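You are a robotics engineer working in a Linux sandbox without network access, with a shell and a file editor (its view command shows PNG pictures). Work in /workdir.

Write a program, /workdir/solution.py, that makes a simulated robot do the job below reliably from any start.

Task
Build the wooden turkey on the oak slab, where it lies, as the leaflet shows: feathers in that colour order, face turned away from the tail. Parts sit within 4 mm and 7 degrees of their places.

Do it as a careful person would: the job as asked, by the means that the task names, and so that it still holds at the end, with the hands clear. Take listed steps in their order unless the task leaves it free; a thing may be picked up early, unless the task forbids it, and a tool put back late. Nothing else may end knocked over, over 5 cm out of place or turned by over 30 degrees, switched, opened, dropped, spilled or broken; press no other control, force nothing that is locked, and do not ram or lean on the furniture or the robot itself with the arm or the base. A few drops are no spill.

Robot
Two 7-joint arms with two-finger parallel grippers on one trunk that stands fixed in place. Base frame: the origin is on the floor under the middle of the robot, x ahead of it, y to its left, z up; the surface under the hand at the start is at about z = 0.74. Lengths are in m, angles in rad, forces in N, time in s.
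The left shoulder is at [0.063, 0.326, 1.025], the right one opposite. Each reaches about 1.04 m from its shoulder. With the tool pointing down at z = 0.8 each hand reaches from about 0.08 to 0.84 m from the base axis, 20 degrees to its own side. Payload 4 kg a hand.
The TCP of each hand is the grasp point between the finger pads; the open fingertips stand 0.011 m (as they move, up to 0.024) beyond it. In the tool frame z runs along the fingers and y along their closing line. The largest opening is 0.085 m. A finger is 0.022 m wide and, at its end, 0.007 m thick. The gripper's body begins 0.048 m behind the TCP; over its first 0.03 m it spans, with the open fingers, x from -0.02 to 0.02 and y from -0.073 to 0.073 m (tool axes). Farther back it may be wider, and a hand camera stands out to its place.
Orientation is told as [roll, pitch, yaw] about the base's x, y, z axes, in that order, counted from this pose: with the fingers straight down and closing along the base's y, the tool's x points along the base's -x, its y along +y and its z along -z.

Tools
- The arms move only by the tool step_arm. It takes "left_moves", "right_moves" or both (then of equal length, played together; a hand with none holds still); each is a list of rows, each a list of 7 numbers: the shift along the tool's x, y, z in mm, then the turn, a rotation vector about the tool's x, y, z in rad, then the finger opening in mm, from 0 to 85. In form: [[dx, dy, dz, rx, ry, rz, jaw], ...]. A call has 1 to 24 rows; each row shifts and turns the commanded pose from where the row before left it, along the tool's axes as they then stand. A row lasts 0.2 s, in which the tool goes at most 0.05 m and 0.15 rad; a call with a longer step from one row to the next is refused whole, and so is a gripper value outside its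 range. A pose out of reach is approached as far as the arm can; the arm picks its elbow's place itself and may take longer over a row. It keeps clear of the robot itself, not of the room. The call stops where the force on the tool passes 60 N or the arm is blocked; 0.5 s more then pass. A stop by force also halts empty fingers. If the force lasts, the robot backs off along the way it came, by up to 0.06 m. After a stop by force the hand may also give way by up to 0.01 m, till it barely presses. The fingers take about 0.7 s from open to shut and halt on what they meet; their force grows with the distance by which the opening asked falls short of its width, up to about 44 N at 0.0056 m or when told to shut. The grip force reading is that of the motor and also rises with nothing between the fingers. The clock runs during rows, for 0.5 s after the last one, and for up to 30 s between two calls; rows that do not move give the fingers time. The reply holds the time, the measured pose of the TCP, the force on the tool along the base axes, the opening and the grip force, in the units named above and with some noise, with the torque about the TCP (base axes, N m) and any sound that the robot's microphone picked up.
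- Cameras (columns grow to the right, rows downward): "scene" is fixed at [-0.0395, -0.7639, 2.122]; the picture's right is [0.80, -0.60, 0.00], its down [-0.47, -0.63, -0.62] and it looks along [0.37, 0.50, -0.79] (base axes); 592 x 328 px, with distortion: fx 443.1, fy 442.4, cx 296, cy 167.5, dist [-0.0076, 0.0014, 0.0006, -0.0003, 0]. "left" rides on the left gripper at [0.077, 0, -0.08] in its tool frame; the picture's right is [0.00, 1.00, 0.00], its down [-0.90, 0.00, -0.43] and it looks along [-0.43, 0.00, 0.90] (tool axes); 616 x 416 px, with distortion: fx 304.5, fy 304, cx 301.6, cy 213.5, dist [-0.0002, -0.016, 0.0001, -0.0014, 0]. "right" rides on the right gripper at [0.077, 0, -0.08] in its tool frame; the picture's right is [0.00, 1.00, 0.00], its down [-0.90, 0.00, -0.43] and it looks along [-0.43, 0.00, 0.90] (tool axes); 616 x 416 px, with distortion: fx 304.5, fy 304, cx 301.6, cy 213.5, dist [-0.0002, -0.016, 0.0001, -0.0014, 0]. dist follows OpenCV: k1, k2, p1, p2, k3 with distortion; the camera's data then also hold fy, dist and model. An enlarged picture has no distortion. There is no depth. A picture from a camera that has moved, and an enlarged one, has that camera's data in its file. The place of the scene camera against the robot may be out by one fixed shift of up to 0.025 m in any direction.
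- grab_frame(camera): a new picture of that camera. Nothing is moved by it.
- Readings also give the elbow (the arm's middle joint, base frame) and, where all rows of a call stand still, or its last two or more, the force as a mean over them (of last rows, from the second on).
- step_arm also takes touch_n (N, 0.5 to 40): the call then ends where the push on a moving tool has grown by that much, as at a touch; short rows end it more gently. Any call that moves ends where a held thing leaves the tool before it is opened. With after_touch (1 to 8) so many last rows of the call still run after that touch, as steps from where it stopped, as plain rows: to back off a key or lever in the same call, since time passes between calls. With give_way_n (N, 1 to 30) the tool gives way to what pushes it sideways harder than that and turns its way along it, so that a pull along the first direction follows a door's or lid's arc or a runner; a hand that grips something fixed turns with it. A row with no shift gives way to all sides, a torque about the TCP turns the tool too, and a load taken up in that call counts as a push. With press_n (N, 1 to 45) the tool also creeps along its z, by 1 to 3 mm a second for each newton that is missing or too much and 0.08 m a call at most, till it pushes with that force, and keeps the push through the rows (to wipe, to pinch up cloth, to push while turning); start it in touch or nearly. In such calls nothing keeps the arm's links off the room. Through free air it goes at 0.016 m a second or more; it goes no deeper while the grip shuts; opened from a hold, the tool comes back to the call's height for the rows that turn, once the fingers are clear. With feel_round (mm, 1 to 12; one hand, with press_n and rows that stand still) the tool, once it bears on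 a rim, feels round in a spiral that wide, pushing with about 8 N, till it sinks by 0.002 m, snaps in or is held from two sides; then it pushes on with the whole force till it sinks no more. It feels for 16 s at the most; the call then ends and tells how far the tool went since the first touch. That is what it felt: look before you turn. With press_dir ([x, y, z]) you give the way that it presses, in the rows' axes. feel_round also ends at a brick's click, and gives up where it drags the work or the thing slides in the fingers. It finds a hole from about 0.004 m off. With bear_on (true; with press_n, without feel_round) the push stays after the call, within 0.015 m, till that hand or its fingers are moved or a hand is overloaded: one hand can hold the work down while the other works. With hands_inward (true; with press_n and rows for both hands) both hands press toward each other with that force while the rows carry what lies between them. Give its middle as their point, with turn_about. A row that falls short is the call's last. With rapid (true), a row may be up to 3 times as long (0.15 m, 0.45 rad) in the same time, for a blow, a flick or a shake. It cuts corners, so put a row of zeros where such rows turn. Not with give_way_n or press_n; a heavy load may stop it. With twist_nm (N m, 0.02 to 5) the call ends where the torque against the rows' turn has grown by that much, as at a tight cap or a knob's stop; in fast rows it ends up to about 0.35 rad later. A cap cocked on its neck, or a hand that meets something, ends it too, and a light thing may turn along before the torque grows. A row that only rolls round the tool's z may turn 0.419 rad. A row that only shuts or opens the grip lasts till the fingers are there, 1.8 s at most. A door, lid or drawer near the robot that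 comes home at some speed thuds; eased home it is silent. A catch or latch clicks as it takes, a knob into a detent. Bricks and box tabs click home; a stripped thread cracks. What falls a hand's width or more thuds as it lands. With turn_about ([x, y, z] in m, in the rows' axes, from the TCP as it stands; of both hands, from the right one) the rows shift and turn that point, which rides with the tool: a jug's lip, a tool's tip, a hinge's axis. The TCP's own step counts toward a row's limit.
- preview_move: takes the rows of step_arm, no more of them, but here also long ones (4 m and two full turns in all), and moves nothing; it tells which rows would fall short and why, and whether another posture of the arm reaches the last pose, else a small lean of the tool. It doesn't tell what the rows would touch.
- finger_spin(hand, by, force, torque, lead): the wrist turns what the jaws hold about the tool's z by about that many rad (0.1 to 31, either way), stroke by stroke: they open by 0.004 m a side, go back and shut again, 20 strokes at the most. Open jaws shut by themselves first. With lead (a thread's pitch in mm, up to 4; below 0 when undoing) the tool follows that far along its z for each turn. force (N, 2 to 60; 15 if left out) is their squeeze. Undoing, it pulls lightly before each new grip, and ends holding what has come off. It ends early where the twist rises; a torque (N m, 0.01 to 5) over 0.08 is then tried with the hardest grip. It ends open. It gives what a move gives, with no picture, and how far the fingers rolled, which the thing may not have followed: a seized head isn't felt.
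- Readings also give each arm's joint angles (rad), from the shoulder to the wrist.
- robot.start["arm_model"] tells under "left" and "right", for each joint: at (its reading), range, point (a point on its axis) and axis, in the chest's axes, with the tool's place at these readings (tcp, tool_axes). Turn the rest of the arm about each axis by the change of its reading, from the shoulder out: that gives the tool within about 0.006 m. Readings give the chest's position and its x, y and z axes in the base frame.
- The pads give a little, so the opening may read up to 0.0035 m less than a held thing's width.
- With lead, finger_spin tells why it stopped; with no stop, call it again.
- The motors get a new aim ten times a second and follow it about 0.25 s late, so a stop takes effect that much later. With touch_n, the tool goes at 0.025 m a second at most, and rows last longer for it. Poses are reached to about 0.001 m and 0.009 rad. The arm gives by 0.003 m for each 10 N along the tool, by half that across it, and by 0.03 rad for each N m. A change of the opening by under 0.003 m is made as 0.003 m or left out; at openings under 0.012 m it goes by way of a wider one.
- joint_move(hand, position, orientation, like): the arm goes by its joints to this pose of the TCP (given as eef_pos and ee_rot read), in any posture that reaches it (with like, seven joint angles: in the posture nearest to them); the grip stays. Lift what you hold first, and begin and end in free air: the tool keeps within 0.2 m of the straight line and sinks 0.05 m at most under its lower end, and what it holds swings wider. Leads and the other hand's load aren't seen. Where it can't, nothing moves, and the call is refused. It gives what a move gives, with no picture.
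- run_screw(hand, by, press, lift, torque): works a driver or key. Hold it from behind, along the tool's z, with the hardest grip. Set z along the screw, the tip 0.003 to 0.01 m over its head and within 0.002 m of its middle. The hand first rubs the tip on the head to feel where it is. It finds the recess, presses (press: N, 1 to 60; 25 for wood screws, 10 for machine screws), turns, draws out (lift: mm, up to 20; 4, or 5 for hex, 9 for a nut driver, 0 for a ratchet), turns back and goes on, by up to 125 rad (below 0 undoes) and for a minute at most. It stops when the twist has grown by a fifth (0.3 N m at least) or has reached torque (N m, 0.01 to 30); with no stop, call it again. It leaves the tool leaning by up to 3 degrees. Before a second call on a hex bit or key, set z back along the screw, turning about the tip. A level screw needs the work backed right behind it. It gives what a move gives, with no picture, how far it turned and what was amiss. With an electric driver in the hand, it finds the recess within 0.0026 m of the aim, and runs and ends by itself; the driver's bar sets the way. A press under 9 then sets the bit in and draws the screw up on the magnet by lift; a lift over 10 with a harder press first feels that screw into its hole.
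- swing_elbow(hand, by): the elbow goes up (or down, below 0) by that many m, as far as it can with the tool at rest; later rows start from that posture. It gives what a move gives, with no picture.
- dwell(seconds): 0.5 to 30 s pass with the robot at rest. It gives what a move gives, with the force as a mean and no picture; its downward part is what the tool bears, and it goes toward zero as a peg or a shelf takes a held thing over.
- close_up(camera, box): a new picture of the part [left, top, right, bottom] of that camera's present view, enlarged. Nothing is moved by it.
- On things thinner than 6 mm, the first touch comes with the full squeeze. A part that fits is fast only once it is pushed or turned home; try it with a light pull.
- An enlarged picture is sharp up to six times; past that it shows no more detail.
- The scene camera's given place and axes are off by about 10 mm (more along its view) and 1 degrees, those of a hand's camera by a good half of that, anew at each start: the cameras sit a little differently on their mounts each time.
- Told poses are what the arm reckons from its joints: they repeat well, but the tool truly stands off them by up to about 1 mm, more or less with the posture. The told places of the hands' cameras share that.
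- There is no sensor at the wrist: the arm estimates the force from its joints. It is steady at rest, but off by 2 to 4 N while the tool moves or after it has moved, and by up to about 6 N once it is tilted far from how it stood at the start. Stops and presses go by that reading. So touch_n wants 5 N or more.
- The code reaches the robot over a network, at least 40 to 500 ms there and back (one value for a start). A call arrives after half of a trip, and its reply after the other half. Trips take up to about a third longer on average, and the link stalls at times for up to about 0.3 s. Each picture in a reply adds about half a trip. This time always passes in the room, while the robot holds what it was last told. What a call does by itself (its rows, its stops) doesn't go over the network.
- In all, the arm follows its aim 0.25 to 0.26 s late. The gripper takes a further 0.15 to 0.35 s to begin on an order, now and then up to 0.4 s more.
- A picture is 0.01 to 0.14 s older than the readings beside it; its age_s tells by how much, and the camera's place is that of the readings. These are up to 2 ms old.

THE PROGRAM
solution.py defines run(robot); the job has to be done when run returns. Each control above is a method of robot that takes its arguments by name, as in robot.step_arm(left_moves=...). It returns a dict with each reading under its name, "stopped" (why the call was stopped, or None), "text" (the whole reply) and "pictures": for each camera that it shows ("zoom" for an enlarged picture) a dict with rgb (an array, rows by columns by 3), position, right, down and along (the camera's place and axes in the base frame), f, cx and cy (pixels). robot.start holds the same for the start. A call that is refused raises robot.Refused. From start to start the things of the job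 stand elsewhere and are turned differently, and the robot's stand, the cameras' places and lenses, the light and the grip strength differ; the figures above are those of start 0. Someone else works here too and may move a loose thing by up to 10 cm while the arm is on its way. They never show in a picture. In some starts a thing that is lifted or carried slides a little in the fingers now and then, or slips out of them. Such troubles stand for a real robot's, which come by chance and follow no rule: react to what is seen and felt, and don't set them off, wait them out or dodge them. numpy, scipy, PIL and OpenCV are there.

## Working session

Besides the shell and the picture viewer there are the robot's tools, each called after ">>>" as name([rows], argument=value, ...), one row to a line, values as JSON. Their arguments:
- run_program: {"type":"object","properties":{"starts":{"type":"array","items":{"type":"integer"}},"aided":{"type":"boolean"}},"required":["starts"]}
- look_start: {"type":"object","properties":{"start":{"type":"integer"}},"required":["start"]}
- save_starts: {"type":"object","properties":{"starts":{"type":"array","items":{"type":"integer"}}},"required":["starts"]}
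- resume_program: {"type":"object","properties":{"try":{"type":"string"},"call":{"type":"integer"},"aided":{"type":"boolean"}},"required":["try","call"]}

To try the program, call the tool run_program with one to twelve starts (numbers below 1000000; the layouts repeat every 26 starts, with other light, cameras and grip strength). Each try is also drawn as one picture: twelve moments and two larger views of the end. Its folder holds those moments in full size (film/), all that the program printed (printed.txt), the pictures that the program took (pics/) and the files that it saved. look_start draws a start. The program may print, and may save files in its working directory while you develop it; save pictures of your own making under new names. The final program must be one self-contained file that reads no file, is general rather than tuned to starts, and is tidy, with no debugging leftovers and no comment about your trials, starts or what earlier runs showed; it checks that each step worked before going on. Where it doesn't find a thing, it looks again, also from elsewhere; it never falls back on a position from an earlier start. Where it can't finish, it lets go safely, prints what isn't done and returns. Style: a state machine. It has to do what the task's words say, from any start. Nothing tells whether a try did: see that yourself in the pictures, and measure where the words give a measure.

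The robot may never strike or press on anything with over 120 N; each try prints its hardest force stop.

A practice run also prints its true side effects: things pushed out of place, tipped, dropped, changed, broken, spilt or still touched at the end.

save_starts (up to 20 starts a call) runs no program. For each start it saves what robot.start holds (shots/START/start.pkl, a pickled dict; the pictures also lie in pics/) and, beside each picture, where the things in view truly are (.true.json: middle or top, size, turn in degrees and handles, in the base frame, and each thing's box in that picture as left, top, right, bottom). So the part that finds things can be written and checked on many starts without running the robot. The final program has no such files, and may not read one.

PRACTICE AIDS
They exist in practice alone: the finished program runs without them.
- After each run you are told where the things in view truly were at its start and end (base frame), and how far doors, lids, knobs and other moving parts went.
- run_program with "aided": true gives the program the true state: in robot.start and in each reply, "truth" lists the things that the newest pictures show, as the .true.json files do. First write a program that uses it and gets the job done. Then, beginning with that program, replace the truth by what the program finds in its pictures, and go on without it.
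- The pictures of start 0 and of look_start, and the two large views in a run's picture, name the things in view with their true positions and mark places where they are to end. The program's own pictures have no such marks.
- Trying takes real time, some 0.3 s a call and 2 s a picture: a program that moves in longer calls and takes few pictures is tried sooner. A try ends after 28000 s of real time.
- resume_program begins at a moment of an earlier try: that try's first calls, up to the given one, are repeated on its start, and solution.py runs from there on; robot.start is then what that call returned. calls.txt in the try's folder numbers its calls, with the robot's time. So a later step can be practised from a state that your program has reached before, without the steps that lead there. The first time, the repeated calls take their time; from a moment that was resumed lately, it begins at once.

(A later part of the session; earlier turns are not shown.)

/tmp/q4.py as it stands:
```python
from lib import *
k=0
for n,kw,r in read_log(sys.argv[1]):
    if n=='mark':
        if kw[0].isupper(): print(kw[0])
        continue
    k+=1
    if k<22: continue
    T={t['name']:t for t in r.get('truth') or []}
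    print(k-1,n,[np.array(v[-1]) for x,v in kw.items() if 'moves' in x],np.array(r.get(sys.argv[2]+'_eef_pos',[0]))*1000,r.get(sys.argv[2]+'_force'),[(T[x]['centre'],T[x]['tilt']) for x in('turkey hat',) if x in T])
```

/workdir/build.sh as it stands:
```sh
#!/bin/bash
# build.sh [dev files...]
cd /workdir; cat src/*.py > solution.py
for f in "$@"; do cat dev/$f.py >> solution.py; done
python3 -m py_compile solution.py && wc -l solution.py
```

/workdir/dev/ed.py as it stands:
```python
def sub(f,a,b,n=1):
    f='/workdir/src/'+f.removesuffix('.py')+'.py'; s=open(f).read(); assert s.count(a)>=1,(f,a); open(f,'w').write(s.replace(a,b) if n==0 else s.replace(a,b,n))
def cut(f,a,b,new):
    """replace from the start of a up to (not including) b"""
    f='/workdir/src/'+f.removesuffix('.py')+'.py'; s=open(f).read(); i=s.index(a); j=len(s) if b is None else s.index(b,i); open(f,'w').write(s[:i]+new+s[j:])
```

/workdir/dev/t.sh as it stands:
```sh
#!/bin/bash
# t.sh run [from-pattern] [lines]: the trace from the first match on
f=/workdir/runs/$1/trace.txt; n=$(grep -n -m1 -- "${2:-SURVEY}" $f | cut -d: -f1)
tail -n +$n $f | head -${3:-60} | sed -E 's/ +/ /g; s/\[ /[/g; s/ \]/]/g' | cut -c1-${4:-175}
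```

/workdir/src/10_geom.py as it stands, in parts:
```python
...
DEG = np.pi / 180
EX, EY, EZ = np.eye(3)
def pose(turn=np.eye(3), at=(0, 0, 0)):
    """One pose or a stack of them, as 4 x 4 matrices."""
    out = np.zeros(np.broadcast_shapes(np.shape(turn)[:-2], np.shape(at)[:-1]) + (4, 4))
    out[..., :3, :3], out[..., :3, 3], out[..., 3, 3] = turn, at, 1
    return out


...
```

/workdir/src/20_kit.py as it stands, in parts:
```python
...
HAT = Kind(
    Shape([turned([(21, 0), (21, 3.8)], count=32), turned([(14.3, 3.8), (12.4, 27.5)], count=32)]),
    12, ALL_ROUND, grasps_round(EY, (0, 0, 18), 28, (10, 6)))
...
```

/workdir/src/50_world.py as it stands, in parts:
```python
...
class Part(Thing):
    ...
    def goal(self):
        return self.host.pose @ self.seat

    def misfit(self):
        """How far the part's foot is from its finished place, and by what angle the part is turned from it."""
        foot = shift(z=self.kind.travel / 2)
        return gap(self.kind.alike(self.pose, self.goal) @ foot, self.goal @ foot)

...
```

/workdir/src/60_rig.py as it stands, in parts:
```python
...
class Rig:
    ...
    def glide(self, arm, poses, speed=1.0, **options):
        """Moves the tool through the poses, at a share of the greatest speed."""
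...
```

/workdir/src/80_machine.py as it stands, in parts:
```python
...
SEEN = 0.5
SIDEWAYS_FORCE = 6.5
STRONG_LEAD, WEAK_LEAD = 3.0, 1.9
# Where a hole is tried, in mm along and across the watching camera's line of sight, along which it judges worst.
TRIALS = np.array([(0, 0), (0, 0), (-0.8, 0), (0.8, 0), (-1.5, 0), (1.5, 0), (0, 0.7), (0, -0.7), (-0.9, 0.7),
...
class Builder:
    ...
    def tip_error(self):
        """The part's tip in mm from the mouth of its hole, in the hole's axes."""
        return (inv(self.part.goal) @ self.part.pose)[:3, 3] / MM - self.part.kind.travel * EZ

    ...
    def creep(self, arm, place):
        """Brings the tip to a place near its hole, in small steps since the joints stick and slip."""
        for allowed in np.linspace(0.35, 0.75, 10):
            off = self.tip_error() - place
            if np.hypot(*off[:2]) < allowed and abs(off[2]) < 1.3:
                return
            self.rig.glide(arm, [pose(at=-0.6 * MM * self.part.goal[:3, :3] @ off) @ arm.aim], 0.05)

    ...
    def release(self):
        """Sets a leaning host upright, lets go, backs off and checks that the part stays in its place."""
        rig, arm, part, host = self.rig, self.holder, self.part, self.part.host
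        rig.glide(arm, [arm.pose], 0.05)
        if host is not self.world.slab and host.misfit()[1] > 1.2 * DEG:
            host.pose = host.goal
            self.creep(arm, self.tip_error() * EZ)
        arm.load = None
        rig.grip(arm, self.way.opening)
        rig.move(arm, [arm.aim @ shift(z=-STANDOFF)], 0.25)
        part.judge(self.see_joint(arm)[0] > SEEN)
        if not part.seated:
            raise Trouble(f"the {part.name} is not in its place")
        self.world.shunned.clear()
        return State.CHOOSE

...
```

```bash
cd /workdir && dev/t.sh 019_start70 CARRY 20; cd dev; ../py /tmp/q4.py 019_start70 left | cut -c1-200 | tail -22
```

```text
[1|1233s] CARRY hat
 place left dir [0.19 0.23 -0.95] watch [-0.67 0.69 -0.27]
[3|1251s] AIM hat
 hold [0.9242985414142069, 0.8377070476495837] 0.94 moved(tool axes) [0.18 0.24 0.2 0.59 -1.18 0.16]
 joint[5] [0.92 0.84] tip [-0.71 1.09 36.88] rot [0.46 -1.5 -0.] part [0.35 0.43 -0.13 0.76 -1.05 0.] host [0.86 -0.53 -0.22]
 hold [0.9072413121257582, 0.8760198784266873] 0.93 moved(tool axes) [0.08 0.12 0.42 0.05 0.46 -0.42]
 joint[9] [0.91 0.88] tip [-0.24 0.24 8.49] rot [-0.34 0.3 0.] part [-0.17 -0.17 -0.46 -0.48 0.09 0.] host [0.23 -0.17 0.15]
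 hold [0.9184840118154257, 0.8727272426007067] 0.94 moved(tool axes) [-0.31 -0.05 -0.28 -0.21 0.32 -0.1]
 joint[13] [0.92 0.87] tip [0.52 0.02 4.46] rot [-0.22 0.46 0.] part [-0.04 0.06 0.33 -0.19 0.31 -0.] host [-0.13 0.22 0.17]
[13|1261s] INSERT hat
 before push: tip [0.23 -0.34 1.63]
 push 4.5 None tip [0.32 -0.3 -4.78] F [0.53 -0.6 0.68]
 push 13.5 None tip [0.11 -0.52 -11.88] F [-0.43 -0.69 1.72]
 hold [0.9240685285023799, 0.8533102009174021] 0.94 moved(tool axes) [0.03 0.31 0.07 0.6 -1.06 0.06]
 joint[24] [0.92 0.85] tip [0.25 0.11 -11.73] rot [0.37 -1.33 0.] part [0.33 0.5 0.02 0.64 -1.01 -0.] host [0.08 0.17 -0.13]
[24|1277s] RELEASE hat
 joint[32] [0.92 0.88] tip [0.01 0.27 -11.89] rot [0.26 -0.18 -0.] part [-1.18 0.03 0.07 -0.31 1.2 0.] host [1.55 -0.03 0.88]
[32|1288s] CHOOSE hat
[32|1288s] INSPECT None
 park right
21 step_arm [array([ 0.17,  0.  ,  0.59,  0.  ,  0.  , -0.  ,  0.  ])] [560.9  69.9 952.1] [0.5, 0.0, -1.7] [([0.566, 0.076, 0.934], 3)]
22 step_arm [array([ 0.3 ,  0.  ,  1.05, -0.  ,  0.  , -0.  ,  0.  ])] [561.   69.7 945. ] [-0.5, -0.1, -0.7] [([0.566, 0.076, 0.927], 3)]
23 close_up [] [0] None [([0.566, 0.076, 0.927], 3)]
24 close_up [] [0] None [([0.566, 0.076, 0.927], 3)]
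RELEASE
25 step_arm [array([ 0.18, -0.46, -0.13,  0.  ,  0.  ,  0.  ,  0.  ])] [561.8  69.6 945. ] [-0.7, 0.2, 0.1] [([0.567, 0.076, 0.927], 3)]
26 step_arm [array([-0.16,  0.13,  0.04, -0.  , -0.  , -0.  ,  0.  ])] [561.8  69.6 945. ] [-0.8, 0.2, 0.1] [([0.567, 0.076, 0.927], 3)]
27 step_arm [array([-0.16,  0.13,  0.04,  0.  , -0.  , -0.  ,  0.  ])] [561.8  69.6 944.9] [-0.8, 0.1, 0.3] [([0.567, 0.076, 0.927], 3)]
28 step_arm [array([-0.17,  0.13,  0.01, -0.  ,  0.  , -0.  ,  0.  ])] [562.   70.1 945.1] [-0.7, -0.3, 0.2] [([0.567, 0.076, 0.927], 3)]
29 step_arm [array([ 0.,  0.,  0.,  0.,  0.,  0., 42.])] [561.8  70.3 944.2] [-0.8, 0.3, -2.7] [([0.566, 0.077, 0.927], 2)]
30 step_arm [array([-0. , -0. , -5.5, -0. , -0. , -0. , 42. ])] [551.8  57.8 997.2] [1.3, 1.5, -1.9] [([0.566, 0.077, 0.927], 2)]
31 close_up [] [0] None [([0.566, 0.077, 0.927], 2)]
32 close_up [] [0] None [([0.566, 0.077, 0.927], 2)]
CHOOSE
INSPECT
33 step_arm [array([-17.05,  11.85,  -3.41,  -0.03,  -0.  ,   0.02,  37.  ])] [551.6  57.6 997.1] [0.5, 1.7, -1.1] [([0.566, 0.077, 0.927], 2)]
34 step_arm [array([ 6.6 , -3.7 , -4.02,  0.02, -0.02,  0.06, 42.  ])] [ 429.3  105.3 1028.3] [0.6, 0.9, -1.8] [([0.566, 0.077, 0.927], 2)]
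35 close_up [] [0] None [([0.566, 0.077, 0.927], 2)]
36 step_arm [array([ 2.85, -2.42, -0.98, -0.01,  0.01, -0.06, 42.  ])] [ 465.    42.2 1057. ] [-0.1, -0.7, -1.7] [([0.566, 0.077, 0.927], 2)]
37 close_up [] [0] None [([0.566, 0.077, 0.927], 2)]
38 step_arm [array([-15.  ,   3.04,  -0.1 ,  -0.02,   0.02,  -0.06,  42.  ])] [ 399.7  419.7 1029.5] [-0.1, -0.5, -0.7] [([0.566, 0.077, 0.927], 2)]
39 step_arm [array([ 0., -0.,  0., -0., -0.,  0., 37.])] [ 400.5  419.4 1029.6] [-0.2, -0.6, -0.5] [([0.566, 0.077, 0.927], 2)]
```

```bash
cd /workdir && cat > /tmp/e6.py <<'EOF'
from ed import *
sub('80_machine', '''        """Sets a leaning host upright, lets go, backs off and checks that the part stays in its place."""
        rig, arm, part, host = self.rig, self.holder, self.part, self.part.host
        rig.glide(arm, [arm.pose], 0.05)
        if host is not self.world.slab and host.misfit()[1] > 1.2 * DEG:
            host.pose = host.goal
            self.creep(arm, self.tip_error() * EZ)
''', '''        """Lets go, backs off and checks that the part stays; the hat first rights the head, should that nod."""
        rig, arm, part, host = self.rig, self.holder, self.part, self.part.host
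        rig.glide(arm, [arm.pose], 0.05)
        if part.kind is HAT and host.pose[:3, 2] @ host.goal[:3, 0] < -1 * DEG:
            self.creep(arm, self.tip_error() + HEAD_PLAY * EX)
            host.pose = host.goal
''')
sub('80_machine', '''SIDEWAYS_FORCE = 6.5
''', '''SIDEWAYS_FORCE = 6.5
HEAD_PLAY = 3.2
''')
EOF
./py /tmp/e6.py; ./build.sh log restore trace
```

```text
2412 solution.py
```

>>> resume_program(try="017_start70", call=708, aided=true)

```text
start 70: the program ran to its end; ended at 1305 s after 37 calls; force stops 0; side effects: none; picture: runs/020_start70/film.png
truly, at the start (base frame, m): tail holder middle [0.75, -0.185, 0.807], turned -90.0 degrees; red feather middle [0.533, 0.365, 0.804], turned -90.0 degrees; orange feather middle [0.653, 0.245, 0.804], turned -90.0 degrees; yellow feather middle [0.533, 0.305, 0.804], turned -90.0 degrees; green feather middle [0.653, 0.365, 0.804], turned -90.0 degrees; yellow feather middle [0.653, 0.425, 0.804], turned -90.0 degrees; orange feather middle [0.533, 0.245, 0.804], turned -90.0 degrees; red feather middle [0.653, 0.305, 0.804], turned -90.0 degrees; turkey body middle [0.708, -0.348, 0.788], turned -75.0 degrees; turkey wing middle [0.645, -0.16, 0.789], turned -90.0 degrees; turkey wing middle [0.645, -0.225, 0.789], turned -90.0 degrees; turkey head middle [0.735, -0.056, 0.758], turned -170.0 degrees; turkey hat middle [0.771, 0.12, 0.762], turned -104.0 degrees; wooden pumpkin middle [0.708, 0.021, 0.768], turned 2.0 degrees; oak slab middle [0.59, 0.075, 0.771], turned -90.0 degrees; turkey board middle [0.635, 0.075, 0.753], turned -90.0 degrees
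truly, at the end (base frame, m): tail holder middle [0.631, 0.076, 0.821], turned -90.0 degrees; red feather middle [0.631, -0.009, 0.866], turned 90.0 degrees; orange feather middle [0.63, 0.139, 0.892], turned -90.0 degrees; yellow feather middle [0.631, 0.041, 0.91], turned -90.0 degrees; green feather middle [0.629, 0.076, 0.916], turned -90.0 degrees; yellow feather middle [0.63, 0.11, 0.91], turned -90.0 degrees; orange feather middle [0.633, 0.012, 0.892], turned -90.0 degrees; red feather middle [0.629, 0.16, 0.866], turned -90.0 degrees; turkey body middle [0.569, 0.076, 0.811], turned 90.0 degrees; turkey wing middle [0.569, 0.135, 0.842], turned -90.0 degrees; turkey wing middle [0.569, 0.017, 0.842], turned -90.0 degrees; turkey head middle [0.562, 0.076, 0.882], turned -90.0 degrees; turkey hat middle [0.568, 0.076, 0.927], turned -93.0 degrees; wooden pumpkin middle [0.563, 0.001, 0.8], turned -20.0 degrees
seated 14 sim 1305 calls 37 wall 157 cpu 29
```

```bash
cd /workdir && dev/t.sh 020_start70 INSERT 20; cd dev; ../py /tmp/q4.py 020_start70 left | cut -c1-200 | tail -26 | head -18
```

```text
[13|1264s] INSERT hat
 before push: tip [-0.31 -0.28 0.65]
 push 4.5 None tip [-0.71 -0.3 -4.03] F [0.2 0.2 -0.01]
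 push 13.5 None tip [0.3 -0.7 -11.58] F [0.06 -1.1 1.5]
 hold [0.9226928965040364, 0.8562411306807709] 0.94 moved(tool axes) [-0.21 -0.2 0.31 0.35 -0.31 0.38]
 joint[22] [0.92 0.86] tip [0.34 0.08 -11.81] rot [0.1 -0.39 0.] part [0.55 0.21 -0.22 0.14 -0.36 -0.] host [0.31 -0.02 0.01]
[22|1273s] RELEASE hat
 joint[30] [0.92 0.89] tip [0.18 0.03 -11.88] rot [0.33 -0.11 0.] part [-3.51 0.46 -0.03 -0.23 1.62 -0.] host [1.33 -0.27 0.69]
[30|1287s] CHOOSE hat
[30|1287s] INSPECT None
 park right
 park left
 park right
SURVEY
DECIDE
CARRY
AIM
INSERT
21 close_up [] [0] None [([0.566, 0.076, 0.927], 2)]
22 close_up [] [0] None [([0.566, 0.076, 0.927], 2)]
RELEASE
23 step_arm [array([ 0.  , -0.61, -0.44, -0.  , -0.  ,  0.  ,  0.  ])] [562.8  69.6 945.1] [0.5, 0.5, 2.0] [([0.567, 0.076, 0.927], 2)]
24 step_arm [array([-0.47, -0.83,  0.13,  0.  ,  0.  , -0.  ,  0.  ])] [564.1  69.6 945.2] [0.8, 0.5, 2.2] [([0.569, 0.076, 0.927], 2)]
25 step_arm [array([-0.28, -0.49,  0.09,  0.  ,  0.  , -0.  ,  0.  ])] [564.9  69.3 945.5] [0.4, 0.8, 1.5] [([0.57, 0.075, 0.927], 2)]
26 step_arm [array([-0.2 , -0.25,  0.15,  0.  ,  0.  , -0.  ,  0.  ])] [566.1  69.5 945.3] [0.4, 0.0, 1.8] [([0.571, 0.075, 0.927], 2)]
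27 step_arm [array([ 0.,  0.,  0.,  0.,  0., -0., 42.])] [566.2  69.4 944.1] [1.3, 0.0, -2.0] [([0.568, 0.076, 0.927], 1)]
28 step_arm [array([-0. , -0. , -5.5,  0. ,  0. , -0. , 42. ])] [556.1  56.6 997.5] [-0.2, 1.6, -1.5] [([0.568, 0.076, 0.927], 1)]
29 close_up [] [0] None [([0.568, 0.076, 0.927], 1)]
30 close_up [] [0] None [([0.568, 0.076, 0.927], 1)]
CHOOSE
INSPECT
```

```bash
cd /workdir && sed -i 's/^HEAD_PLAY = 3.2/HEAD_PLAY = 2.7/' src/80_machine.py && cat dev/drop.py && ./build.sh && cp solution.py good_021.py
```

```text
# ---- dev only: forced drops, to practise the recovery
MAXT=10**6
def EXPERIMENT(b,R,mark):
    rng=np.random.default_rng(int(abs(R.start['left_eef_pos'][0]*1e4+R.start['right_eef_pos'][1]*1e5))+SEED); plan={}; rig=b.rig
    def when(p):
        if p not in plan: plan[p]=rng.choice(['start','mid','aim','aim']) if rng.random()<CHANCE.get(p.name.split()[-1],0.5) else None
        return plan[p]
    def drop(how):
        a=b.holder; plan[b.part]=None; say('  DROP',b.part.name,how,b.part.centre/MM); rig.grip(a,a.opening+8 if a.opening<70 else 85); rig.grip(a,0); say('  not dropped',a.opening)
    carry,aim=b.carry,b.aim
    def c():
        if when(b.part)=='start': drop('start')
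        if when(b.part)=='mid':
            way=b.way; rig.make_room(way); stops=b.world.route(way.arm,way.joints[2],way.path[2])
            if stops:
                j=way.arm.joints+(stops[0]-way.arm.joints)*rng.uniform(0.4,0.9); rig.go_along(way.arm,[j],way.arm.chain.forward(j[None])[0][0]); drop('mid')
        return carry()
    def a():
        if when(b.part)=='aim': drop('aim')
        return aim()
    b.carry,b.aim=c,a
    troubled=b.troubled
    def t(st,e):
        r=troubled(st,e)
        if b.troubles[b.part]>=6: raise KeyboardInterrupt
        return r
    b.troubled=t
    b.run()
SEED=0; CHANCE=dict(feather=0.15,wing=0.35,tail=0.25)
2315 solution.py
```

```bash
cd /workdir && sed -i 's/^SEED=0; CHANCE=.*/SEED=1; CHANCE=dict(feather=0.1,wing=0.25,tail=0.2)/' dev/drop.py && ./build.sh log drop trace
```

```text
2425 solution.py
```

>>> run_program(starts=[52,53,55,56,59,60,61,62,63,64], aided=true)

```text
start 52: the program ran to its end; ended at 1474 s after 695 calls; force stops 0; side effects: none; picture: runs/021_start52/film.png
truly, at the start (base frame, m): tail holder middle [0.75, -0.235, 0.807], turned -90.0 degrees; red feather middle [0.533, 0.315, 0.804], turned -90.0 degrees; orange feather middle [0.653, 0.195, 0.804], turned -90.0 degrees; yellow feather middle [0.533, 0.255, 0.804], turned -90.0 degrees; green feather middle [0.653, 0.315, 0.804], turned -90.0 degrees; yellow feather middle [0.653, 0.375, 0.804], turned -90.0 degrees; orange feather middle [0.533, 0.195, 0.804], turned -90.0 degrees; red feather middle [0.653, 0.255, 0.804], turned -90.0 degrees; turkey body middle [0.576, -0.275, 0.777], turned -173.0 degrees; turkey wing middle [0.645, -0.21, 0.789], turned -90.0 degrees; turkey wing middle [0.645, -0.275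, 0.789], turned -90.0 degrees; turkey head middle [0.653, -0.142, 0.758], turned 87.0 degrees; turkey hat middle [0.766, 0.073, 0.762], turned 152.0 degrees; wooden pumpkin middle [0.73, -0.085, 0.768], turned 104.0 degrees; oak slab middle [0.59, 0.025, 0.771], turned -90.0 degrees; turkey board middle [0.635, 0.025, 0.753], turned -90.0 degrees
truly, at the end (base frame, m): tail holder middle [0.63, 0.025, 0.821], turned -90.0 degrees; red feather middle [0.63, -0.059, 0.866], turned 90.0 degrees; orange feather middle [0.631, 0.088, 0.892], turned -90.0 degrees; yellow feather middle [0.63, -0.01, 0.91], turned -90.0 degrees; green feather middle [0.628, 0.025, 0.916], turned -90.0 degrees; yellow feather middle [0.631, 0.06, 0.91], turned 90.0 degrees; orange feather middle [0.632, -0.038, 0.892], turned -90.0 degrees; red feather middle [0.631, 0.109, 0.866], turned -90.0 degrees; turkey body middle [0.569, 0.025, 0.811], turned -90.0 degrees; turkey wing middle [0.568, 0.084, 0.842], turned -90.0 degrees; turkey wing middle [0.569, -0.034, 0.842], turned -90.0 degrees; turkey head middle [0.563, 0.025, 0.882], turned -90.0 degrees; turkey hat middle [0.569, 0.025, 0.927], turned 155.0 degrees; wooden pumpkin middle [0.563, -0.048, 0.8], turned 104.0 degrees
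aim: the yellow feather slipped out of the left hand
  refused joint_move it found no way there; nothing moved
  refused joint_move it found no way there; nothing moved
  refused joint_move it found no way there; nothing moved
carry: the left arm refused a move: it found no way there; nothing moved
  refused joint_move it found no way there; nothing moved
  refused joint_move it found no way there; nothing moved
aim: the body slipped out of the left hand
carry: the head slipped out of the left hand
seated 14 sim 1474 calls 695 wall 2682 cpu 449

start 53: the program ran to its end; ended at 1464 s after 639 calls; force stops 0; side effects: none; picture: runs/021_start53/film.png
truly, at the start (base frame, m): tail holder middle [0.75, -0.335, 0.807], turned -90.0 degrees; red feather middle [0.533, 0.215, 0.804], turned -90.0 degrees; orange feather middle [0.653, 0.095, 0.804], turned -90.0 degrees; yellow feather middle [0.533, 0.155, 0.804], turned -90.0 degrees; green feather middle [0.653, 0.215, 0.804], turned -90.0 degrees; yellow feather middle [0.653, 0.275, 0.804], turned -90.0 degrees; orange feather middle [0.533, 0.095, 0.804], turned -90.0 degrees; red feather middle [0.653, 0.155, 0.804], turned -90.0 degrees; turkey body middle [0.649, -0.506, 0.788], turned -7.0 degrees; turkey wing middle [0.645, -0.31, 0.789], turned -90.0 degrees; turkey wing middle [0.645, -0.375, 0.789], turned -90.0 degrees; turkey head middle [0.572, -0.344, 0.759], turned 92.0 degrees; turkey hat middle [0.736, -0.042, 0.762], turned -105.0 degrees; wooden pumpkin middle [0.732, -0.158, 0.768], turned 17.0 degrees; oak slab middle [0.59, -0.075, 0.771], turned -90.0 degrees; turkey board middle [0.635, -0.075, 0.753], turned -90.0 degrees
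truly, at the end (base frame, m): tail holder middle [0.63, -0.075, 0.821], turned -90.0 degrees; red feather middle [0.631, -0.159, 0.866], turned 90.0 degrees; orange feather middle [0.63, -0.011, 0.892], turned -90.0 degrees; yellow feather middle [0.63, -0.109, 0.91], turned -90.0 degrees; green feather middle [0.631, -0.075, 0.916], turned -90.0 degrees; yellow feather middle [0.63, -0.04, 0.91], turned -90.0 degrees; orange feather middle [0.63, -0.138, 0.892], turned -90.0 degrees; red feather middle [0.629, 0.01, 0.866], turned -90.0 degrees; turkey body middle [0.568, -0.075, 0.811], turned -90.0 degrees; turkey wing middle [0.435, 0.079, 0.743], turned -44.0 degrees; turkey wing middle [0.568, -0.133, 0.842], turned -90.0 degrees; turkey head middle [0.572, -0.344, 0.759], turned 92.0 degrees; turkey hat middle [0.736, -0.042, 0.762], turned -105.0 degrees; wooden pumpkin middle [0.562, -0.149, 0.8], turned 14.0 degrees; oak slab middle [0.59, -0.075, 0.771], turned -90.0 degrees; turkey board middle [0.635, -0.075, 0.753], turned -90.0 degrees
aim: the orange feather slipped out of the right hand
aim: the red feather slipped out of the left hand
carry: the body slipped out of the right hand
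  refused joint_move it found no way there; nothing moved
  refused joint_move it found no way there; nothing moved
  refused joint_move it found no way there; nothing moved
carry: the left arm refused a move: it found no way there; nothing moved
  refused joint_move it found no way there; nothing moved
  refused joint_move it found no way there; nothing moved
carry: no free way for the right arm
carry: no free way for the right arm
carry: no free way for the right arm
carry: no free way for the right arm
carry: no free way for the right arm
pick: no way to bring the wing to its place
seated 11 sim 1459 calls 639 wall 2663 cpu 477

start 55: the program ran to its end; ended at 1521 s after 763 calls; force stops 0; side effects: none; picture: runs/021_start55/film.png
truly, at the start (base frame, m): tail holder middle [0.75, -0.285, 0.807], turned -90.0 degrees; red feather middle [0.533, 0.265, 0.804], turned -90.0 degrees; orange feather middle [0.653, 0.145, 0.804], turned -90.0 degrees; yellow feather middle [0.533, 0.205, 0.804], turned -90.0 degrees; green feather middle [0.653, 0.265, 0.804], turned -90.0 degrees; yellow feather middle [0.653, 0.325, 0.804], turned -90.0 degrees; orange feather middle [0.533, 0.145, 0.804], turned -90.0 degrees; red feather middle [0.653, 0.205, 0.804], turned -90.0 degrees; turkey body middle [0.694, -0.23, 0.796], turned -85.0 degrees; turkey wing middle [0.645, -0.26, 0.789], turned -90.0 degrees; turkey wing middle [0.645, -0.325, 0.789], turned -90.0 degrees; turkey head middle [0.587, -0.278, 0.758], turned -26.0 degrees; turkey hat middle [0.776, -0.006, 0.762], turned 73.0 degrees; wooden pumpkin middle [0.768, -0.075, 0.768], turned -17.0 degrees; oak slab middle [0.59, -0.025, 0.771], turned -90.0 degrees; turkey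 board middle [0.635, -0.025, 0.753], turned -90.0 degrees
truly, at the end (base frame, m): tail holder middle [0.63, -0.025, 0.821], turned -90.0 degrees; red feather middle [0.63, -0.109, 0.866], turned -90.0 degrees; orange feather middle [0.629, 0.038, 0.892], turned -90.0 degrees; yellow feather middle [0.628, -0.06, 0.91], turned -90.0 degrees; green feather middle [0.63, -0.025, 0.916], turned -90.0 degrees; yellow feather middle [0.628, 0.01, 0.91], turned -90.0 degrees; orange feather middle [0.629, -0.088, 0.892], turned -90.0 degrees; red feather middle [0.629, 0.059, 0.866], turned -90.0 degrees; turkey body middle [0.568, -0.025, 0.811], turned -91.0 degrees; turkey wing middle [0.568, 0.034, 0.842], turned 89.0 degrees; turkey wing middle [0.567, -0.084, 0.842], turned 89.0 degrees; turkey head middle [0.561, -0.025, 0.882], turned -91.0 degrees; turkey hat middle [0.568, -0.025, 0.927], turned 79.0 degrees; wooden pumpkin middle [0.562, -0.099, 0.8], turned -1.0 degrees
carry: the yellow feather slipped out of the left hand
aim: the body slipped out of the right hand
  refused joint_move it found no way there; nothing moved
carry: the pumpkin slipped out of the right hand
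carry: the wing slipped out of the right hand
aim: the wing slipped out of the left hand
pick: the fingers shut to 0.0 mm on the wing
pick: the fingers shut to 5.9 mm on the head
seated 14 sim 1521 calls 763 wall 2801 cpu 493

start 56: the program ran to its end; ended at 1323 s after 671 calls; force stops 0; side effects: none; picture: runs/021_start56/film.png
truly, at the start (base frame, m): tail holder middle [0.75, -0.135, 0.807], turned -90.0 degrees; red feather middle [0.533, 0.415, 0.804], turned -90.0 degrees; orange feather middle [0.653, 0.295, 0.804], turned -90.0 degrees; yellow feather middle [0.533, 0.355, 0.804], turned -90.0 degrees; green feather middle [0.653, 0.415, 0.804], turned -90.0 degrees; yellow feather middle [0.653, 0.475, 0.804], turned -90.0 degrees; orange feather middle [0.533, 0.295, 0.804], turned -90.0 degrees; red feather middle [0.653, 0.355, 0.804], turned -90.0 degrees; turkey body middle [0.582, -0.099, 0.796], turned 51.0 degrees; turkey wing middle [0.645, -0.11, 0.789], turned -90.0 degrees; turkey wing middle [0.645, -0.175, 0.789], turned -90.0 degrees; turkey head middle [0.795, -0.048, 0.757], turned -98.0 degrees; turkey hat middle [0.741, 0.231, 0.762], turned -61.0 degrees; wooden pumpkin middle [0.728, 0.117, 0.768], turned 129.0 degrees; oak slab middle [0.59, 0.125, 0.771], turned -90.0 degrees; turkey board middle [0.635, 0.125, 0.753], turned -90.0 degrees
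truly, at the end (base frame, m): tail holder middle [0.63, 0.125, 0.821], turned -90.0 degrees; red feather middle [0.63, 0.041, 0.866], turned -90.0 degrees; orange feather middle [0.63, 0.189, 0.892], turned -90.0 degrees; yellow feather middle [0.632, 0.09, 0.91], turned -90.0 degrees; green feather middle [0.63, 0.125, 0.916], turned -90.0 degrees; yellow feather middle [0.63, 0.16, 0.91], turned -90.0 degrees; orange feather middle [0.63, 0.062, 0.892], turned -90.0 degrees; red feather middle [0.63, 0.21, 0.866], turned -90.0 degrees; turkey body middle [0.568, 0.126, 0.811], turned 91.0 degrees; turkey wing middle [0.567, 0.184, 0.842], turned 91.0 degrees; turkey wing middle [0.569, 0.067, 0.842], turned -89.0 degrees; turkey head middle [0.562, 0.126, 0.882], turned -89.0 degrees; turkey hat middle [0.569, 0.126, 0.927], turned -67.0 degrees; wooden pumpkin middle [0.563, 0.052, 0.8], turned 114.0 degrees; oak slab middle [0.59, 0.126, 0.771], turned -90.0 degrees
pick: the orange feather is not where it was
carry: the wing slipped out of the left hand
aim: the hat slipped out of the left hand
seated 14 sim 1323 calls 671 wall 2635 cpu 477

start 59: the program ran to its end; ended at 1309 s after 613 calls; force stops 0; side effects: none; picture: runs/021_start59/film.png
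truly, at the start (base frame, m): tail holder middle [0.75, -0.285, 0.807], turned -90.0 degrees; red feather middle [0.533, 0.265, 0.804], turned -90.0 degrees; orange feather middle [0.653, 0.145, 0.804], turned -90.0 degrees; yellow feather middle [0.533, 0.205, 0.804], turned -90.0 degrees; green feather middle [0.653, 0.265, 0.804], turned -90.0 degrees; yellow feather middle [0.653, 0.325, 0.804], turned -90.0 degrees; orange feather middle [0.533, 0.145, 0.804], turned -90.0 degrees; red feather middle [0.653, 0.205, 0.804], turned -90.0 degrees; turkey body middle [0.569, -0.323, 0.778], turned 7.0 degrees; turkey wing middle [0.645, -0.26, 0.789], turned -90.0 degrees; turkey wing middle [0.645, -0.325, 0.789], turned -90.0 degrees; turkey head middle [0.605, -0.464, 0.75], turned 92.0 degrees; turkey hat middle [0.755, 0.052, 0.762], turned 89.0 degrees; wooden pumpkin middle [0.74, -0.085, 0.768], turned -90.0 degrees; oak slab middle [0.59, -0.025, 0.771], turned -90.0 degrees; turkey board middle [0.635, -0.025, 0.753], turned -90.0 degrees
truly, at the end (base frame, m): tail holder middle [0.63, -0.025, 0.821], turned -90.0 degrees; red feather middle [0.63, -0.109, 0.866], turned -90.0 degrees; orange feather middle [0.629, 0.038, 0.892], turned -90.0 degrees; yellow feather middle [0.63, -0.06, 0.91], turned -90.0 degrees; green feather middle [0.63, -0.025, 0.916], turned -90.0 degrees; yellow feather middle [0.63, 0.01, 0.91], turned -90.0 degrees; orange feather middle [0.63, -0.089, 0.892], turned -90.0 degrees; red feather middle [0.629, 0.059, 0.866], turned -90.0 degrees; turkey body middle [0.568, -0.025, 0.811], turned 90.0 degrees; turkey wing middle [0.567, 0.033, 0.842], turned -90.0 degrees; turkey wing middle [0.568, -0.084, 0.842], turned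 -90.0 degrees; turkey head middle [0.561, -0.026, 0.882], turned -90.0 degrees; turkey hat middle [0.567, -0.025, 0.927], turned 70.0 degrees; wooden pumpkin middle [0.562, -0.099, 0.8], turned -105.0 degrees
carry: the pumpkin slipped out of the right hand
pick: the fingers shut to 6.0 mm on the head
seated 14 sim 1309 calls 613 wall 2340 cpu 362

start 60: the program ran to its end; ended at 984 s after 362 calls; force stops 0; side effects: none; picture: runs/021_start60/film.png
truly, at the start (base frame, m): tail holder middle [0.75, -0.285, 0.807], turned -90.0 degrees; red feather middle [0.533, 0.265, 0.804], turned -90.0 degrees; orange feather middle [0.653, 0.145, 0.804], turned -90.0 degrees; yellow feather middle [0.533, 0.205, 0.804], turned -90.0 degrees; green feather middle [0.653, 0.265, 0.804], turned -90.0 degrees; yellow feather middle [0.653, 0.325, 0.804], turned -90.0 degrees; orange feather middle [0.533, 0.145, 0.804], turned -90.0 degrees; red feather middle [0.653, 0.205, 0.804], turned -90.0 degrees; turkey body middle [0.553, -0.421, 0.788], turned 32.0 degrees; turkey wing middle [0.645, -0.26, 0.789], turned -90.0 degrees; turkey wing middle [0.645, -0.325, 0.789], turned -90.0 degrees; turkey head middle [0.635, -0.199, 0.758], turned 25.0 degrees; turkey hat middle [0.714, 0.001, 0.762], turned 175.0 degrees; wooden pumpkin middle [0.748, -0.065, 0.768], turned 10.0 degrees; oak slab middle [0.59, -0.025, 0.771], turned -90.0 degrees; turkey board middle [0.635, -0.025, 0.753], turned -90.0 degrees
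truly, at the end (base frame, m): tail holder middle [0.63, -0.025, 0.821], turned -90.0 degrees; red feather middle [0.63, -0.109, 0.866], turned -90.0 degrees; orange feather middle [0.653, 0.145, 0.804], turned -90.0 degrees; yellow feather middle [0.533, 0.205, 0.804], turned -90.0 degrees; green feather middle [0.653, 0.265, 0.804], turned -90.0 degrees; yellow feather middle [0.653, 0.325, 0.804], turned -90.0 degrees; orange feather middle [0.533, 0.145, 0.804], turned -90.0 degrees; red feather middle [0.653, 0.205, 0.804], turned -90.0 degrees; turkey body middle [0.553, -0.421, 0.788], turned 32.0 degrees; turkey wing middle [0.645, -0.26, 0.789], turned -90.0 degrees; turkey wing middle [0.645, -0.325, 0.789], turned -90.0 degrees; turkey head middle [0.635, -0.199, 0.758], turned 25.0 degrees; turkey hat middle [0.714, 0.001, 0.762], turned 175.0 degrees; wooden pumpkin middle [0.748, -0.065, 0.768], turned 10.0 degrees; oak slab middle [0.59, -0.025, 0.771], turned -90.0 degrees; turkey board middle [0.635, -0.025, 0.753], turned -90.0 degrees
release: the red feather is not in its place
pick: no way to bring the red feather to its place
locate: not found: red feather
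locate: no place to look from
locate: not found: red feather
_side
    self.park(arm)
    ~~~~~~~~~^^^^^
  File "solution.py", line 2386, in g
    r=f(s,*a,**k)
  File "solution.py", line 1473, in park
    self.park(arm.other, insist=False)
    ~~~~~~~~~^^^^^^^^^^^^^^^^^^^^^^^^^
  File "solution.py", line 2385, in g
    if before: before(s,*a,**k)
               ~~~~~~^^^^^^^^^^
TypeError: run.<locals>.<lambda>() got an unexpected keyword argument 'insist'

seated 1 sim 984 calls 362 wall 1925 cpu 441

start 61: the program ran to its end; ended at 1620 s after 695 calls; force stops 0; side effects: none; picture: runs/021_start61/film.png
truly, at the start (base frame, m): tail holder middle [0.75, -0.235, 0.807], turned -90.0 degrees; red feather middle [0.533, 0.315, 0.804], turned -90.0 degrees; orange feather middle [0.653, 0.195, 0.804], turned -90.0 degrees; yellow feather middle [0.533, 0.255, 0.804], turned -90.0 degrees; green feather middle [0.653, 0.315, 0.804], turned -90.0 degrees; yellow feather middle [0.653, 0.375, 0.804], turned -90.0 degrees; orange feather middle [0.533, 0.195, 0.804], turned -90.0 degrees; red feather middle [0.653, 0.255, 0.804], turned -90.0 degrees; turkey body middle [0.352, -0.171, 0.788], turned 106.0 degrees; turkey wing middle [0.645, -0.21, 0.789], turned -90.0 degrees; turkey wing middle [0.645, -0.275, 0.789], turned -90.0 degrees; turkey head middle [0.698, -0.366, 0.757], turned -177.0 degrees; turkey hat middle [0.773, 0.028, 0.762], turned -8.0 degrees; wooden pumpkin middle [0.715, 0.015, 0.768], turned -174.0 degrees; oak slab middle [0.59, 0.025, 0.771], turned -90.0 degrees; turkey board middle [0.635, 0.025, 0.753], turned -90.0 degrees
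truly, at the end (base frame, m): tail holder middle [0.63, 0.024, 0.821], turned -90.0 degrees; red feather middle [0.629, -0.06, 0.866], turned -90.0 degrees; orange feather middle [0.63, 0.088, 0.892], turned -90.0 degrees; yellow feather middle [0.632, -0.011, 0.91], turned -90.0 degrees; green feather middle [0.63, 0.024, 0.916], turned -90.0 degrees; yellow feather middle [0.63, 0.059, 0.91], turned -90.0 degrees; orange feather middle [0.631, -0.039, 0.892], turned -90.0 degrees; red feather middle [0.63, 0.109, 0.866], turned -90.0 degrees; turkey body middle [0.568, 0.025, 0.811], turned 90.0 degrees; turkey wing middle [0.568, 0.083, 0.842], turned -90.0 degrees; turkey wing middle [0.568, -0.034, 0.842], turned 90.0 degrees; turkey head middle [0.562, 0.025, 0.882], turned -90.0 degrees; turkey hat middle [0.569, 0.025, 0.927], turned 58.0 degrees; wooden pumpkin middle [0.562, -0.05, 0.8], turned 134.0 degrees
aim: the red feather slipped out of the right hand
aim: the wing slipped out of the right hand
carry: the head slipped out of the left hand
aim: the hat slipped out of the right hand
seated 14 sim 1620 calls 695 wall 2822 cpu 514

start 62: the program ran to its end; ended at 1927 s after 716 calls; force stops 0; side effects: tk body is still touched; picture: runs/021_start62/film.png
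truly, at the start (base frame, m): tail holder middle [0.75, -0.235, 0.807], turned -90.0 degrees; red feather middle [0.533, 0.315, 0.804], turned -90.0 degrees; orange feather middle [0.653, 0.195, 0.804], turned -90.0 degrees; yellow feather middle [0.533, 0.255, 0.804], turned -90.0 degrees; green feather middle [0.653, 0.315, 0.804], turned -90.0 degrees; yellow feather middle [0.653, 0.375, 0.804], turned -90.0 degrees; orange feather middle [0.533, 0.195, 0.804], turned -90.0 degrees; red feather middle [0.653, 0.255, 0.804], turned -90.0 degrees; turkey body middle [0.364, -0.12, 0.788], turned -156.0 degrees; turkey wing middle [0.645, -0.21, 0.789], turned -90.0 degrees; turkey wing middle [0.645, -0.275, 0.789], turned -90.0 degrees; turkey head middle [0.835, -0.302, 0.75], turned -5.0 degrees; turkey hat middle [0.748, 0.029, 0.762], turned 24.0 degrees; wooden pumpkin middle [0.735, -0.063, 0.768], turned 56.0 degrees; oak slab middle [0.59, 0.025, 0.771], turned -90.0 degrees; turkey board middle [0.635, 0.025, 0.753], turned -90.0 degrees
truly, at the end (base frame, m): tail holder middle [0.63, 0.025, 0.821], turned -90.0 degrees; red feather middle [0.632, -0.06, 0.866], turned 90.0 degrees; orange feather middle [0.63, 0.088, 0.892], turned -90.0 degrees; yellow feather middle [0.63, -0.01, 0.91], turned -90.0 degrees; green feather middle [0.63, 0.024, 0.916], turned -90.0 degrees; yellow feather middle [0.631, 0.059, 0.91], turned -90.0 degrees; orange feather middle [0.63, -0.039, 0.892], turned -90.0 degrees; red feather middle [0.631, 0.109, 0.866], turned -90.0 degrees; turkey body middle [0.171, -0.147, 0.754], turned 81.0 degrees; turkey wing middle [0.645, -0.21, 0.789], turned -90.0 degrees; turkey wing middle [0.645, -0.275, 0.789], turned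 -90.0 degrees; turkey head middle [0.835, -0.302, 0.75], turned -5.0 degrees; turkey hat middle [0.748, 0.029, 0.762], turned 24.0 degrees; wooden pumpkin middle [0.735, -0.063, 0.768], turned 56.0 degrees; oak slab middle [0.59, 0.025, 0.771], turned -90.0 degrees; turkey board middle [0.635, 0.025, 0.753], turned -90.0 degrees
carry: the body slipped out of the left hand
locate: not found: body
locate: not found: body
locate: not found: body
locate: not found: body
locate: not found: body
seated 8 sim 1926 calls 716 wall 3357 cpu 767

start 63: the program ran to its end; ended at 1320 s after 621 calls; force stops 0; side effects: none; picture: runs/021_start63/film.png
truly, at the start (base frame, m): tail holder middle [0.75, -0.235, 0.807], turned -90.0 degrees; red feather middle [0.533, 0.315, 0.804], turned -90.0 degrees; orange feather middle [0.653, 0.195, 0.804], turned -90.0 degrees; yellow feather middle [0.533, 0.255, 0.804], turned -90.0 degrees; green feather middle [0.653, 0.315, 0.804], turned -90.0 degrees; yellow feather middle [0.653, 0.375, 0.804], turned -90.0 degrees; orange feather middle [0.533, 0.195, 0.804], turned -90.0 degrees; red feather middle [0.653, 0.255, 0.804], turned -90.0 degrees; turkey body middle [0.616, -0.151, 0.796], turned -179.0 degrees; turkey wing middle [0.645, -0.21, 0.789], turned -90.0 degrees; turkey wing middle [0.645, -0.275, 0.789], turned -90.0 degrees; turkey head middle [0.631, -0.378, 0.75], turned 93.0 degrees; turkey hat middle [0.733, 0.129, 0.762], turned -141.0 degrees; wooden pumpkin middle [0.776, 0.003, 0.768], turned 92.0 degrees; oak slab middle [0.59, 0.025, 0.771], turned -90.0 degrees; turkey board middle [0.635, 0.025, 0.753], turned -90.0 degrees
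truly, at the end (base frame, m): tail holder middle [0.63, 0.025, 0.821], turned -90.0 degrees; red feather middle [0.63, -0.06, 0.866], turned 90.0 degrees; orange feather middle [0.63, 0.088, 0.892], turned -90.0 degrees; yellow feather middle [0.63, -0.01, 0.91], turned -90.0 degrees; green feather middle [0.628, 0.025, 0.916], turned -90.0 degrees; yellow feather middle [0.63, 0.06, 0.91], turned -90.0 degrees; orange feather middle [0.632, -0.039, 0.892], turned -90.0 degrees; red feather middle [0.629, 0.109, 0.866], turned -90.0 degrees; turkey body middle [0.568, 0.025, 0.811], turned -90.0 degrees; turkey wing middle [0.569, 0.083, 0.842], turned -90.0 degrees; turkey wing middle [0.568, -0.034, 0.842], turned 90.0 degrees; turkey head middle [0.562, 0.025, 0.882], turned -90.0 degrees; turkey hat middle [0.568, 0.025, 0.927], turned 172.0 degrees; wooden pumpkin middle [0.562, -0.049, 0.8], turned 94.0 degrees
carry: the wing slipped out of the right hand
aim: the hat slipped out of the left hand
seated 14 sim 1320 calls 621 wall 2555 cpu 441

start 64: the program ran to its end; ended at 1536 s after 771 calls; force stops 0; side effects: none; picture: runs/021_start64/film.png
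truly, at the start (base frame, m): tail holder middle [0.75, -0.235, 0.807], turned -90.0 degrees; red feather middle [0.533, 0.315, 0.804], turned -90.0 degrees; orange feather middle [0.653, 0.195, 0.804], turned -90.0 degrees; yellow feather middle [0.533, 0.255, 0.804], turned -90.0 degrees; green feather middle [0.653, 0.315, 0.804], turned -90.0 degrees; yellow feather middle [0.653, 0.375, 0.804], turned -90.0 degrees; orange feather middle [0.533, 0.195, 0.804], turned -90.0 degrees; red feather middle [0.653, 0.255, 0.804], turned -90.0 degrees; turkey body middle [0.539, -0.241, 0.796], turned -36.0 degrees; turkey wing middle [0.645, -0.21, 0.789], turned -90.0 degrees; turkey wing middle [0.645, -0.275, 0.789], turned -90.0 degrees; turkey head middle [0.601, -0.388, 0.75], turned -152.0 degrees; turkey hat middle [0.746, 0.126, 0.762], turned -172.0 degrees; wooden pumpkin middle [0.762, -0.019, 0.768], turned -18.0 degrees; oak slab middle [0.59, 0.025, 0.771], turned -90.0 degrees; turkey board middle [0.635, 0.025, 0.753], turned -90.0 degrees
truly, at the end (base frame, m): tail holder middle [0.63, 0.025, 0.821], turned -90.0 degrees; red feather middle [0.63, -0.06, 0.866], turned 90.0 degrees; orange feather middle [0.63, 0.088, 0.892], turned -90.0 degrees; yellow feather middle [0.63, -0.01, 0.91], turned -90.0 degrees; green feather middle [0.63, 0.025, 0.916], turned -90.0 degrees; yellow feather middle [0.63, 0.059, 0.91], turned -90.0 degrees; orange feather middle [0.63, -0.039, 0.892], turned -90.0 degrees; red feather middle [0.63, 0.109, 0.866], turned -90.0 degrees; turkey body middle [0.569, 0.025, 0.811], turned -90.0 degrees; turkey wing middle [0.568, 0.083, 0.842], turned -90.0 degrees; turkey wing middle [0.568, -0.034, 0.842], turned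 -90.0 degrees; turkey head middle [0.562, 0.025, 0.882], turned -90.0 degrees; turkey hat middle [0.569, 0.025, 0.927], turned 173.0 degrees; wooden pumpkin middle [0.562, -0.049, 0.8], turned -85.0 degrees
  refused joint_move it found no way there; nothing moved
aim: the body slipped out of the right hand
  refused joint_move it found no way there; nothing moved
  refused joint_move it found no way there; nothing moved
aim: the pumpkin slipped out of the right hand
locate: not found: pumpkin
carry: the head slipped out of the left hand
carry: the hat slipped out of the left hand
seated 14 sim 1536 calls 771 wall 2854 cpu 522
```

```bash
cd /workdir && dev/t.sh 021_start60 "PICK red" 50 170; echo; grep -n -m1 "TROUBLE CARRY the left arm refused" runs/021_start53/trace.txt
```

```text
[81|157s] PICK red feather
 park left
 take right w6 c0.2 at[0. -2.36 90.81] z[0. 0.26 -0.97] dir [0. 0.26 -0.97] corr [0.05 -2.26 -0.05 -0.13 0.01 0.31] open 30
 opening 6.0 F [0. -2.2 1.3] err [0.08 -0.09 0.64 -0.21 -0.22 0.15]
[94|189s] DECIDE red feather
 hold [0.9006829339058182] 0.93 moved(tool axes) [0.41 -0.78 0.26 0.01 0.08 1.1]
[95|189s] CARRY red feather
 place right dir [0. 0.96 -0.27] watch [0.9 -0.28 -0.32]
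[98|205s] AIM red feather
 hold [0.9290507012333444, 0.9456920234044194] 0.95 moved(tool axes) [0.82 0.16 -2.93 -0.16 -0.33 -1.15]
 joint[100] [0.93 0.95] tip [-1.3 -2.55 41.28] rot [-0.84 -0.69 0.86] part [0.8 -0.47 3.02 -0.33 -0.45 1.07] host [1.41 1.66 1.89]
 hold [0.9531695317121464, 0.9380372801312414] 0.97 moved(tool axes) [-0.22 0.14 1.23 0. -0.05 -0.7]
 joint[104] [0.95 0.94] tip [-1.19 -0.37 8.61] rot [-0.43 0.05 0.57] part [0.39 0.02 -1.25 -0.05 -0.18 0.68] host [0.03 1.12 -0.56]
 hold [0.954769202845044, 0.9466073225020725] 0.97 moved(tool axes) [0.34 0.11 -0.01 -0.12 0.03 -0.05]
 joint[108] [0.95 0.95] tip [0.21 -0.57 3.74] rot [0.12 -0.3 0.03] part [0.32 0.37 0.1 0.03 -0.13 0.02] host [0.09 0.03 0.37]
[108|211s] INSERT red feather
 before push: tip [0.04 0.22 0.97]
 push 4.5 None tip [-0.04 0.13 -4.51] F [-0.09 1.28 -0.42]
 push 20.5 None tip [0.49 0.53 -18.55] F [-1.13 -0.18 3.92]
 hold [0.9451104175451263, 0.951791129419295] 0.96 moved(tool axes) [-0.81 0.4 0.1 -0.53 -0.42 -1.6]
 joint[115] [0.95 0.95] tip [2.17 -0.82 -18.94] rot [-0.16 -0.68 1.94] part [1.75 -1.41 -0.33 -0.42 -0.92 1.41] host [-0.1 -0.1 -0.03]
[115|219s] RELEASE red feather
 joint[120] [0.87 0.95] tip [3.56 -1.1 -18.69] rot [1.81 -0.91 2.34] part [0.57 0.25 -0.05 1.93 -0.45 0.28] host [-0.9 0.25 0.19]
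 TROUBLE RELEASE the red feather is not in its place
[120|224s] RECOVER red feather
[121|228s] CHECK_BOARD red feather
 park left
[125|241s] CHOOSE red feather
[125|241s] LOCATE red feather
 identify 0.6
 identify 0.49
 examine red feather [628.69 -106. 869.35] False [0.04 0.88 0.47]
 identify 0.44
 examine red feather [640.51 -132.95 775.28] False [0.04 0.88 0.47]
 identify 0.48
 examine red feather [674.55 -92.01 764.14] False [0.04 0.88 0.47]
 identify 0.41
 examine red feather [618.12 -457.42 795.14] False [0.04 0.88 0.47]
 identify 0.45
 examine red feather [613.57 -99.42 807.46] False [0.04 0.88 0.47]
 identify 0.69
 identify 0.93
 examine red feather [654.76 -372.49 803.14] True [0.66 -0.74 -0.13]
[162|339s] CHOOSE red feather
[162|339s] PICK red feather
 TROUBLE PICK no way to bring the red feather to its place
[162|339s] RECOVER red feather
[162|339s] CHECK_BOARD red feather
 park left
[165|366s] CHOOSE red feather

315:  TROUBLE CARRY the left arm refused a move: it found no way there; nothing moved
```

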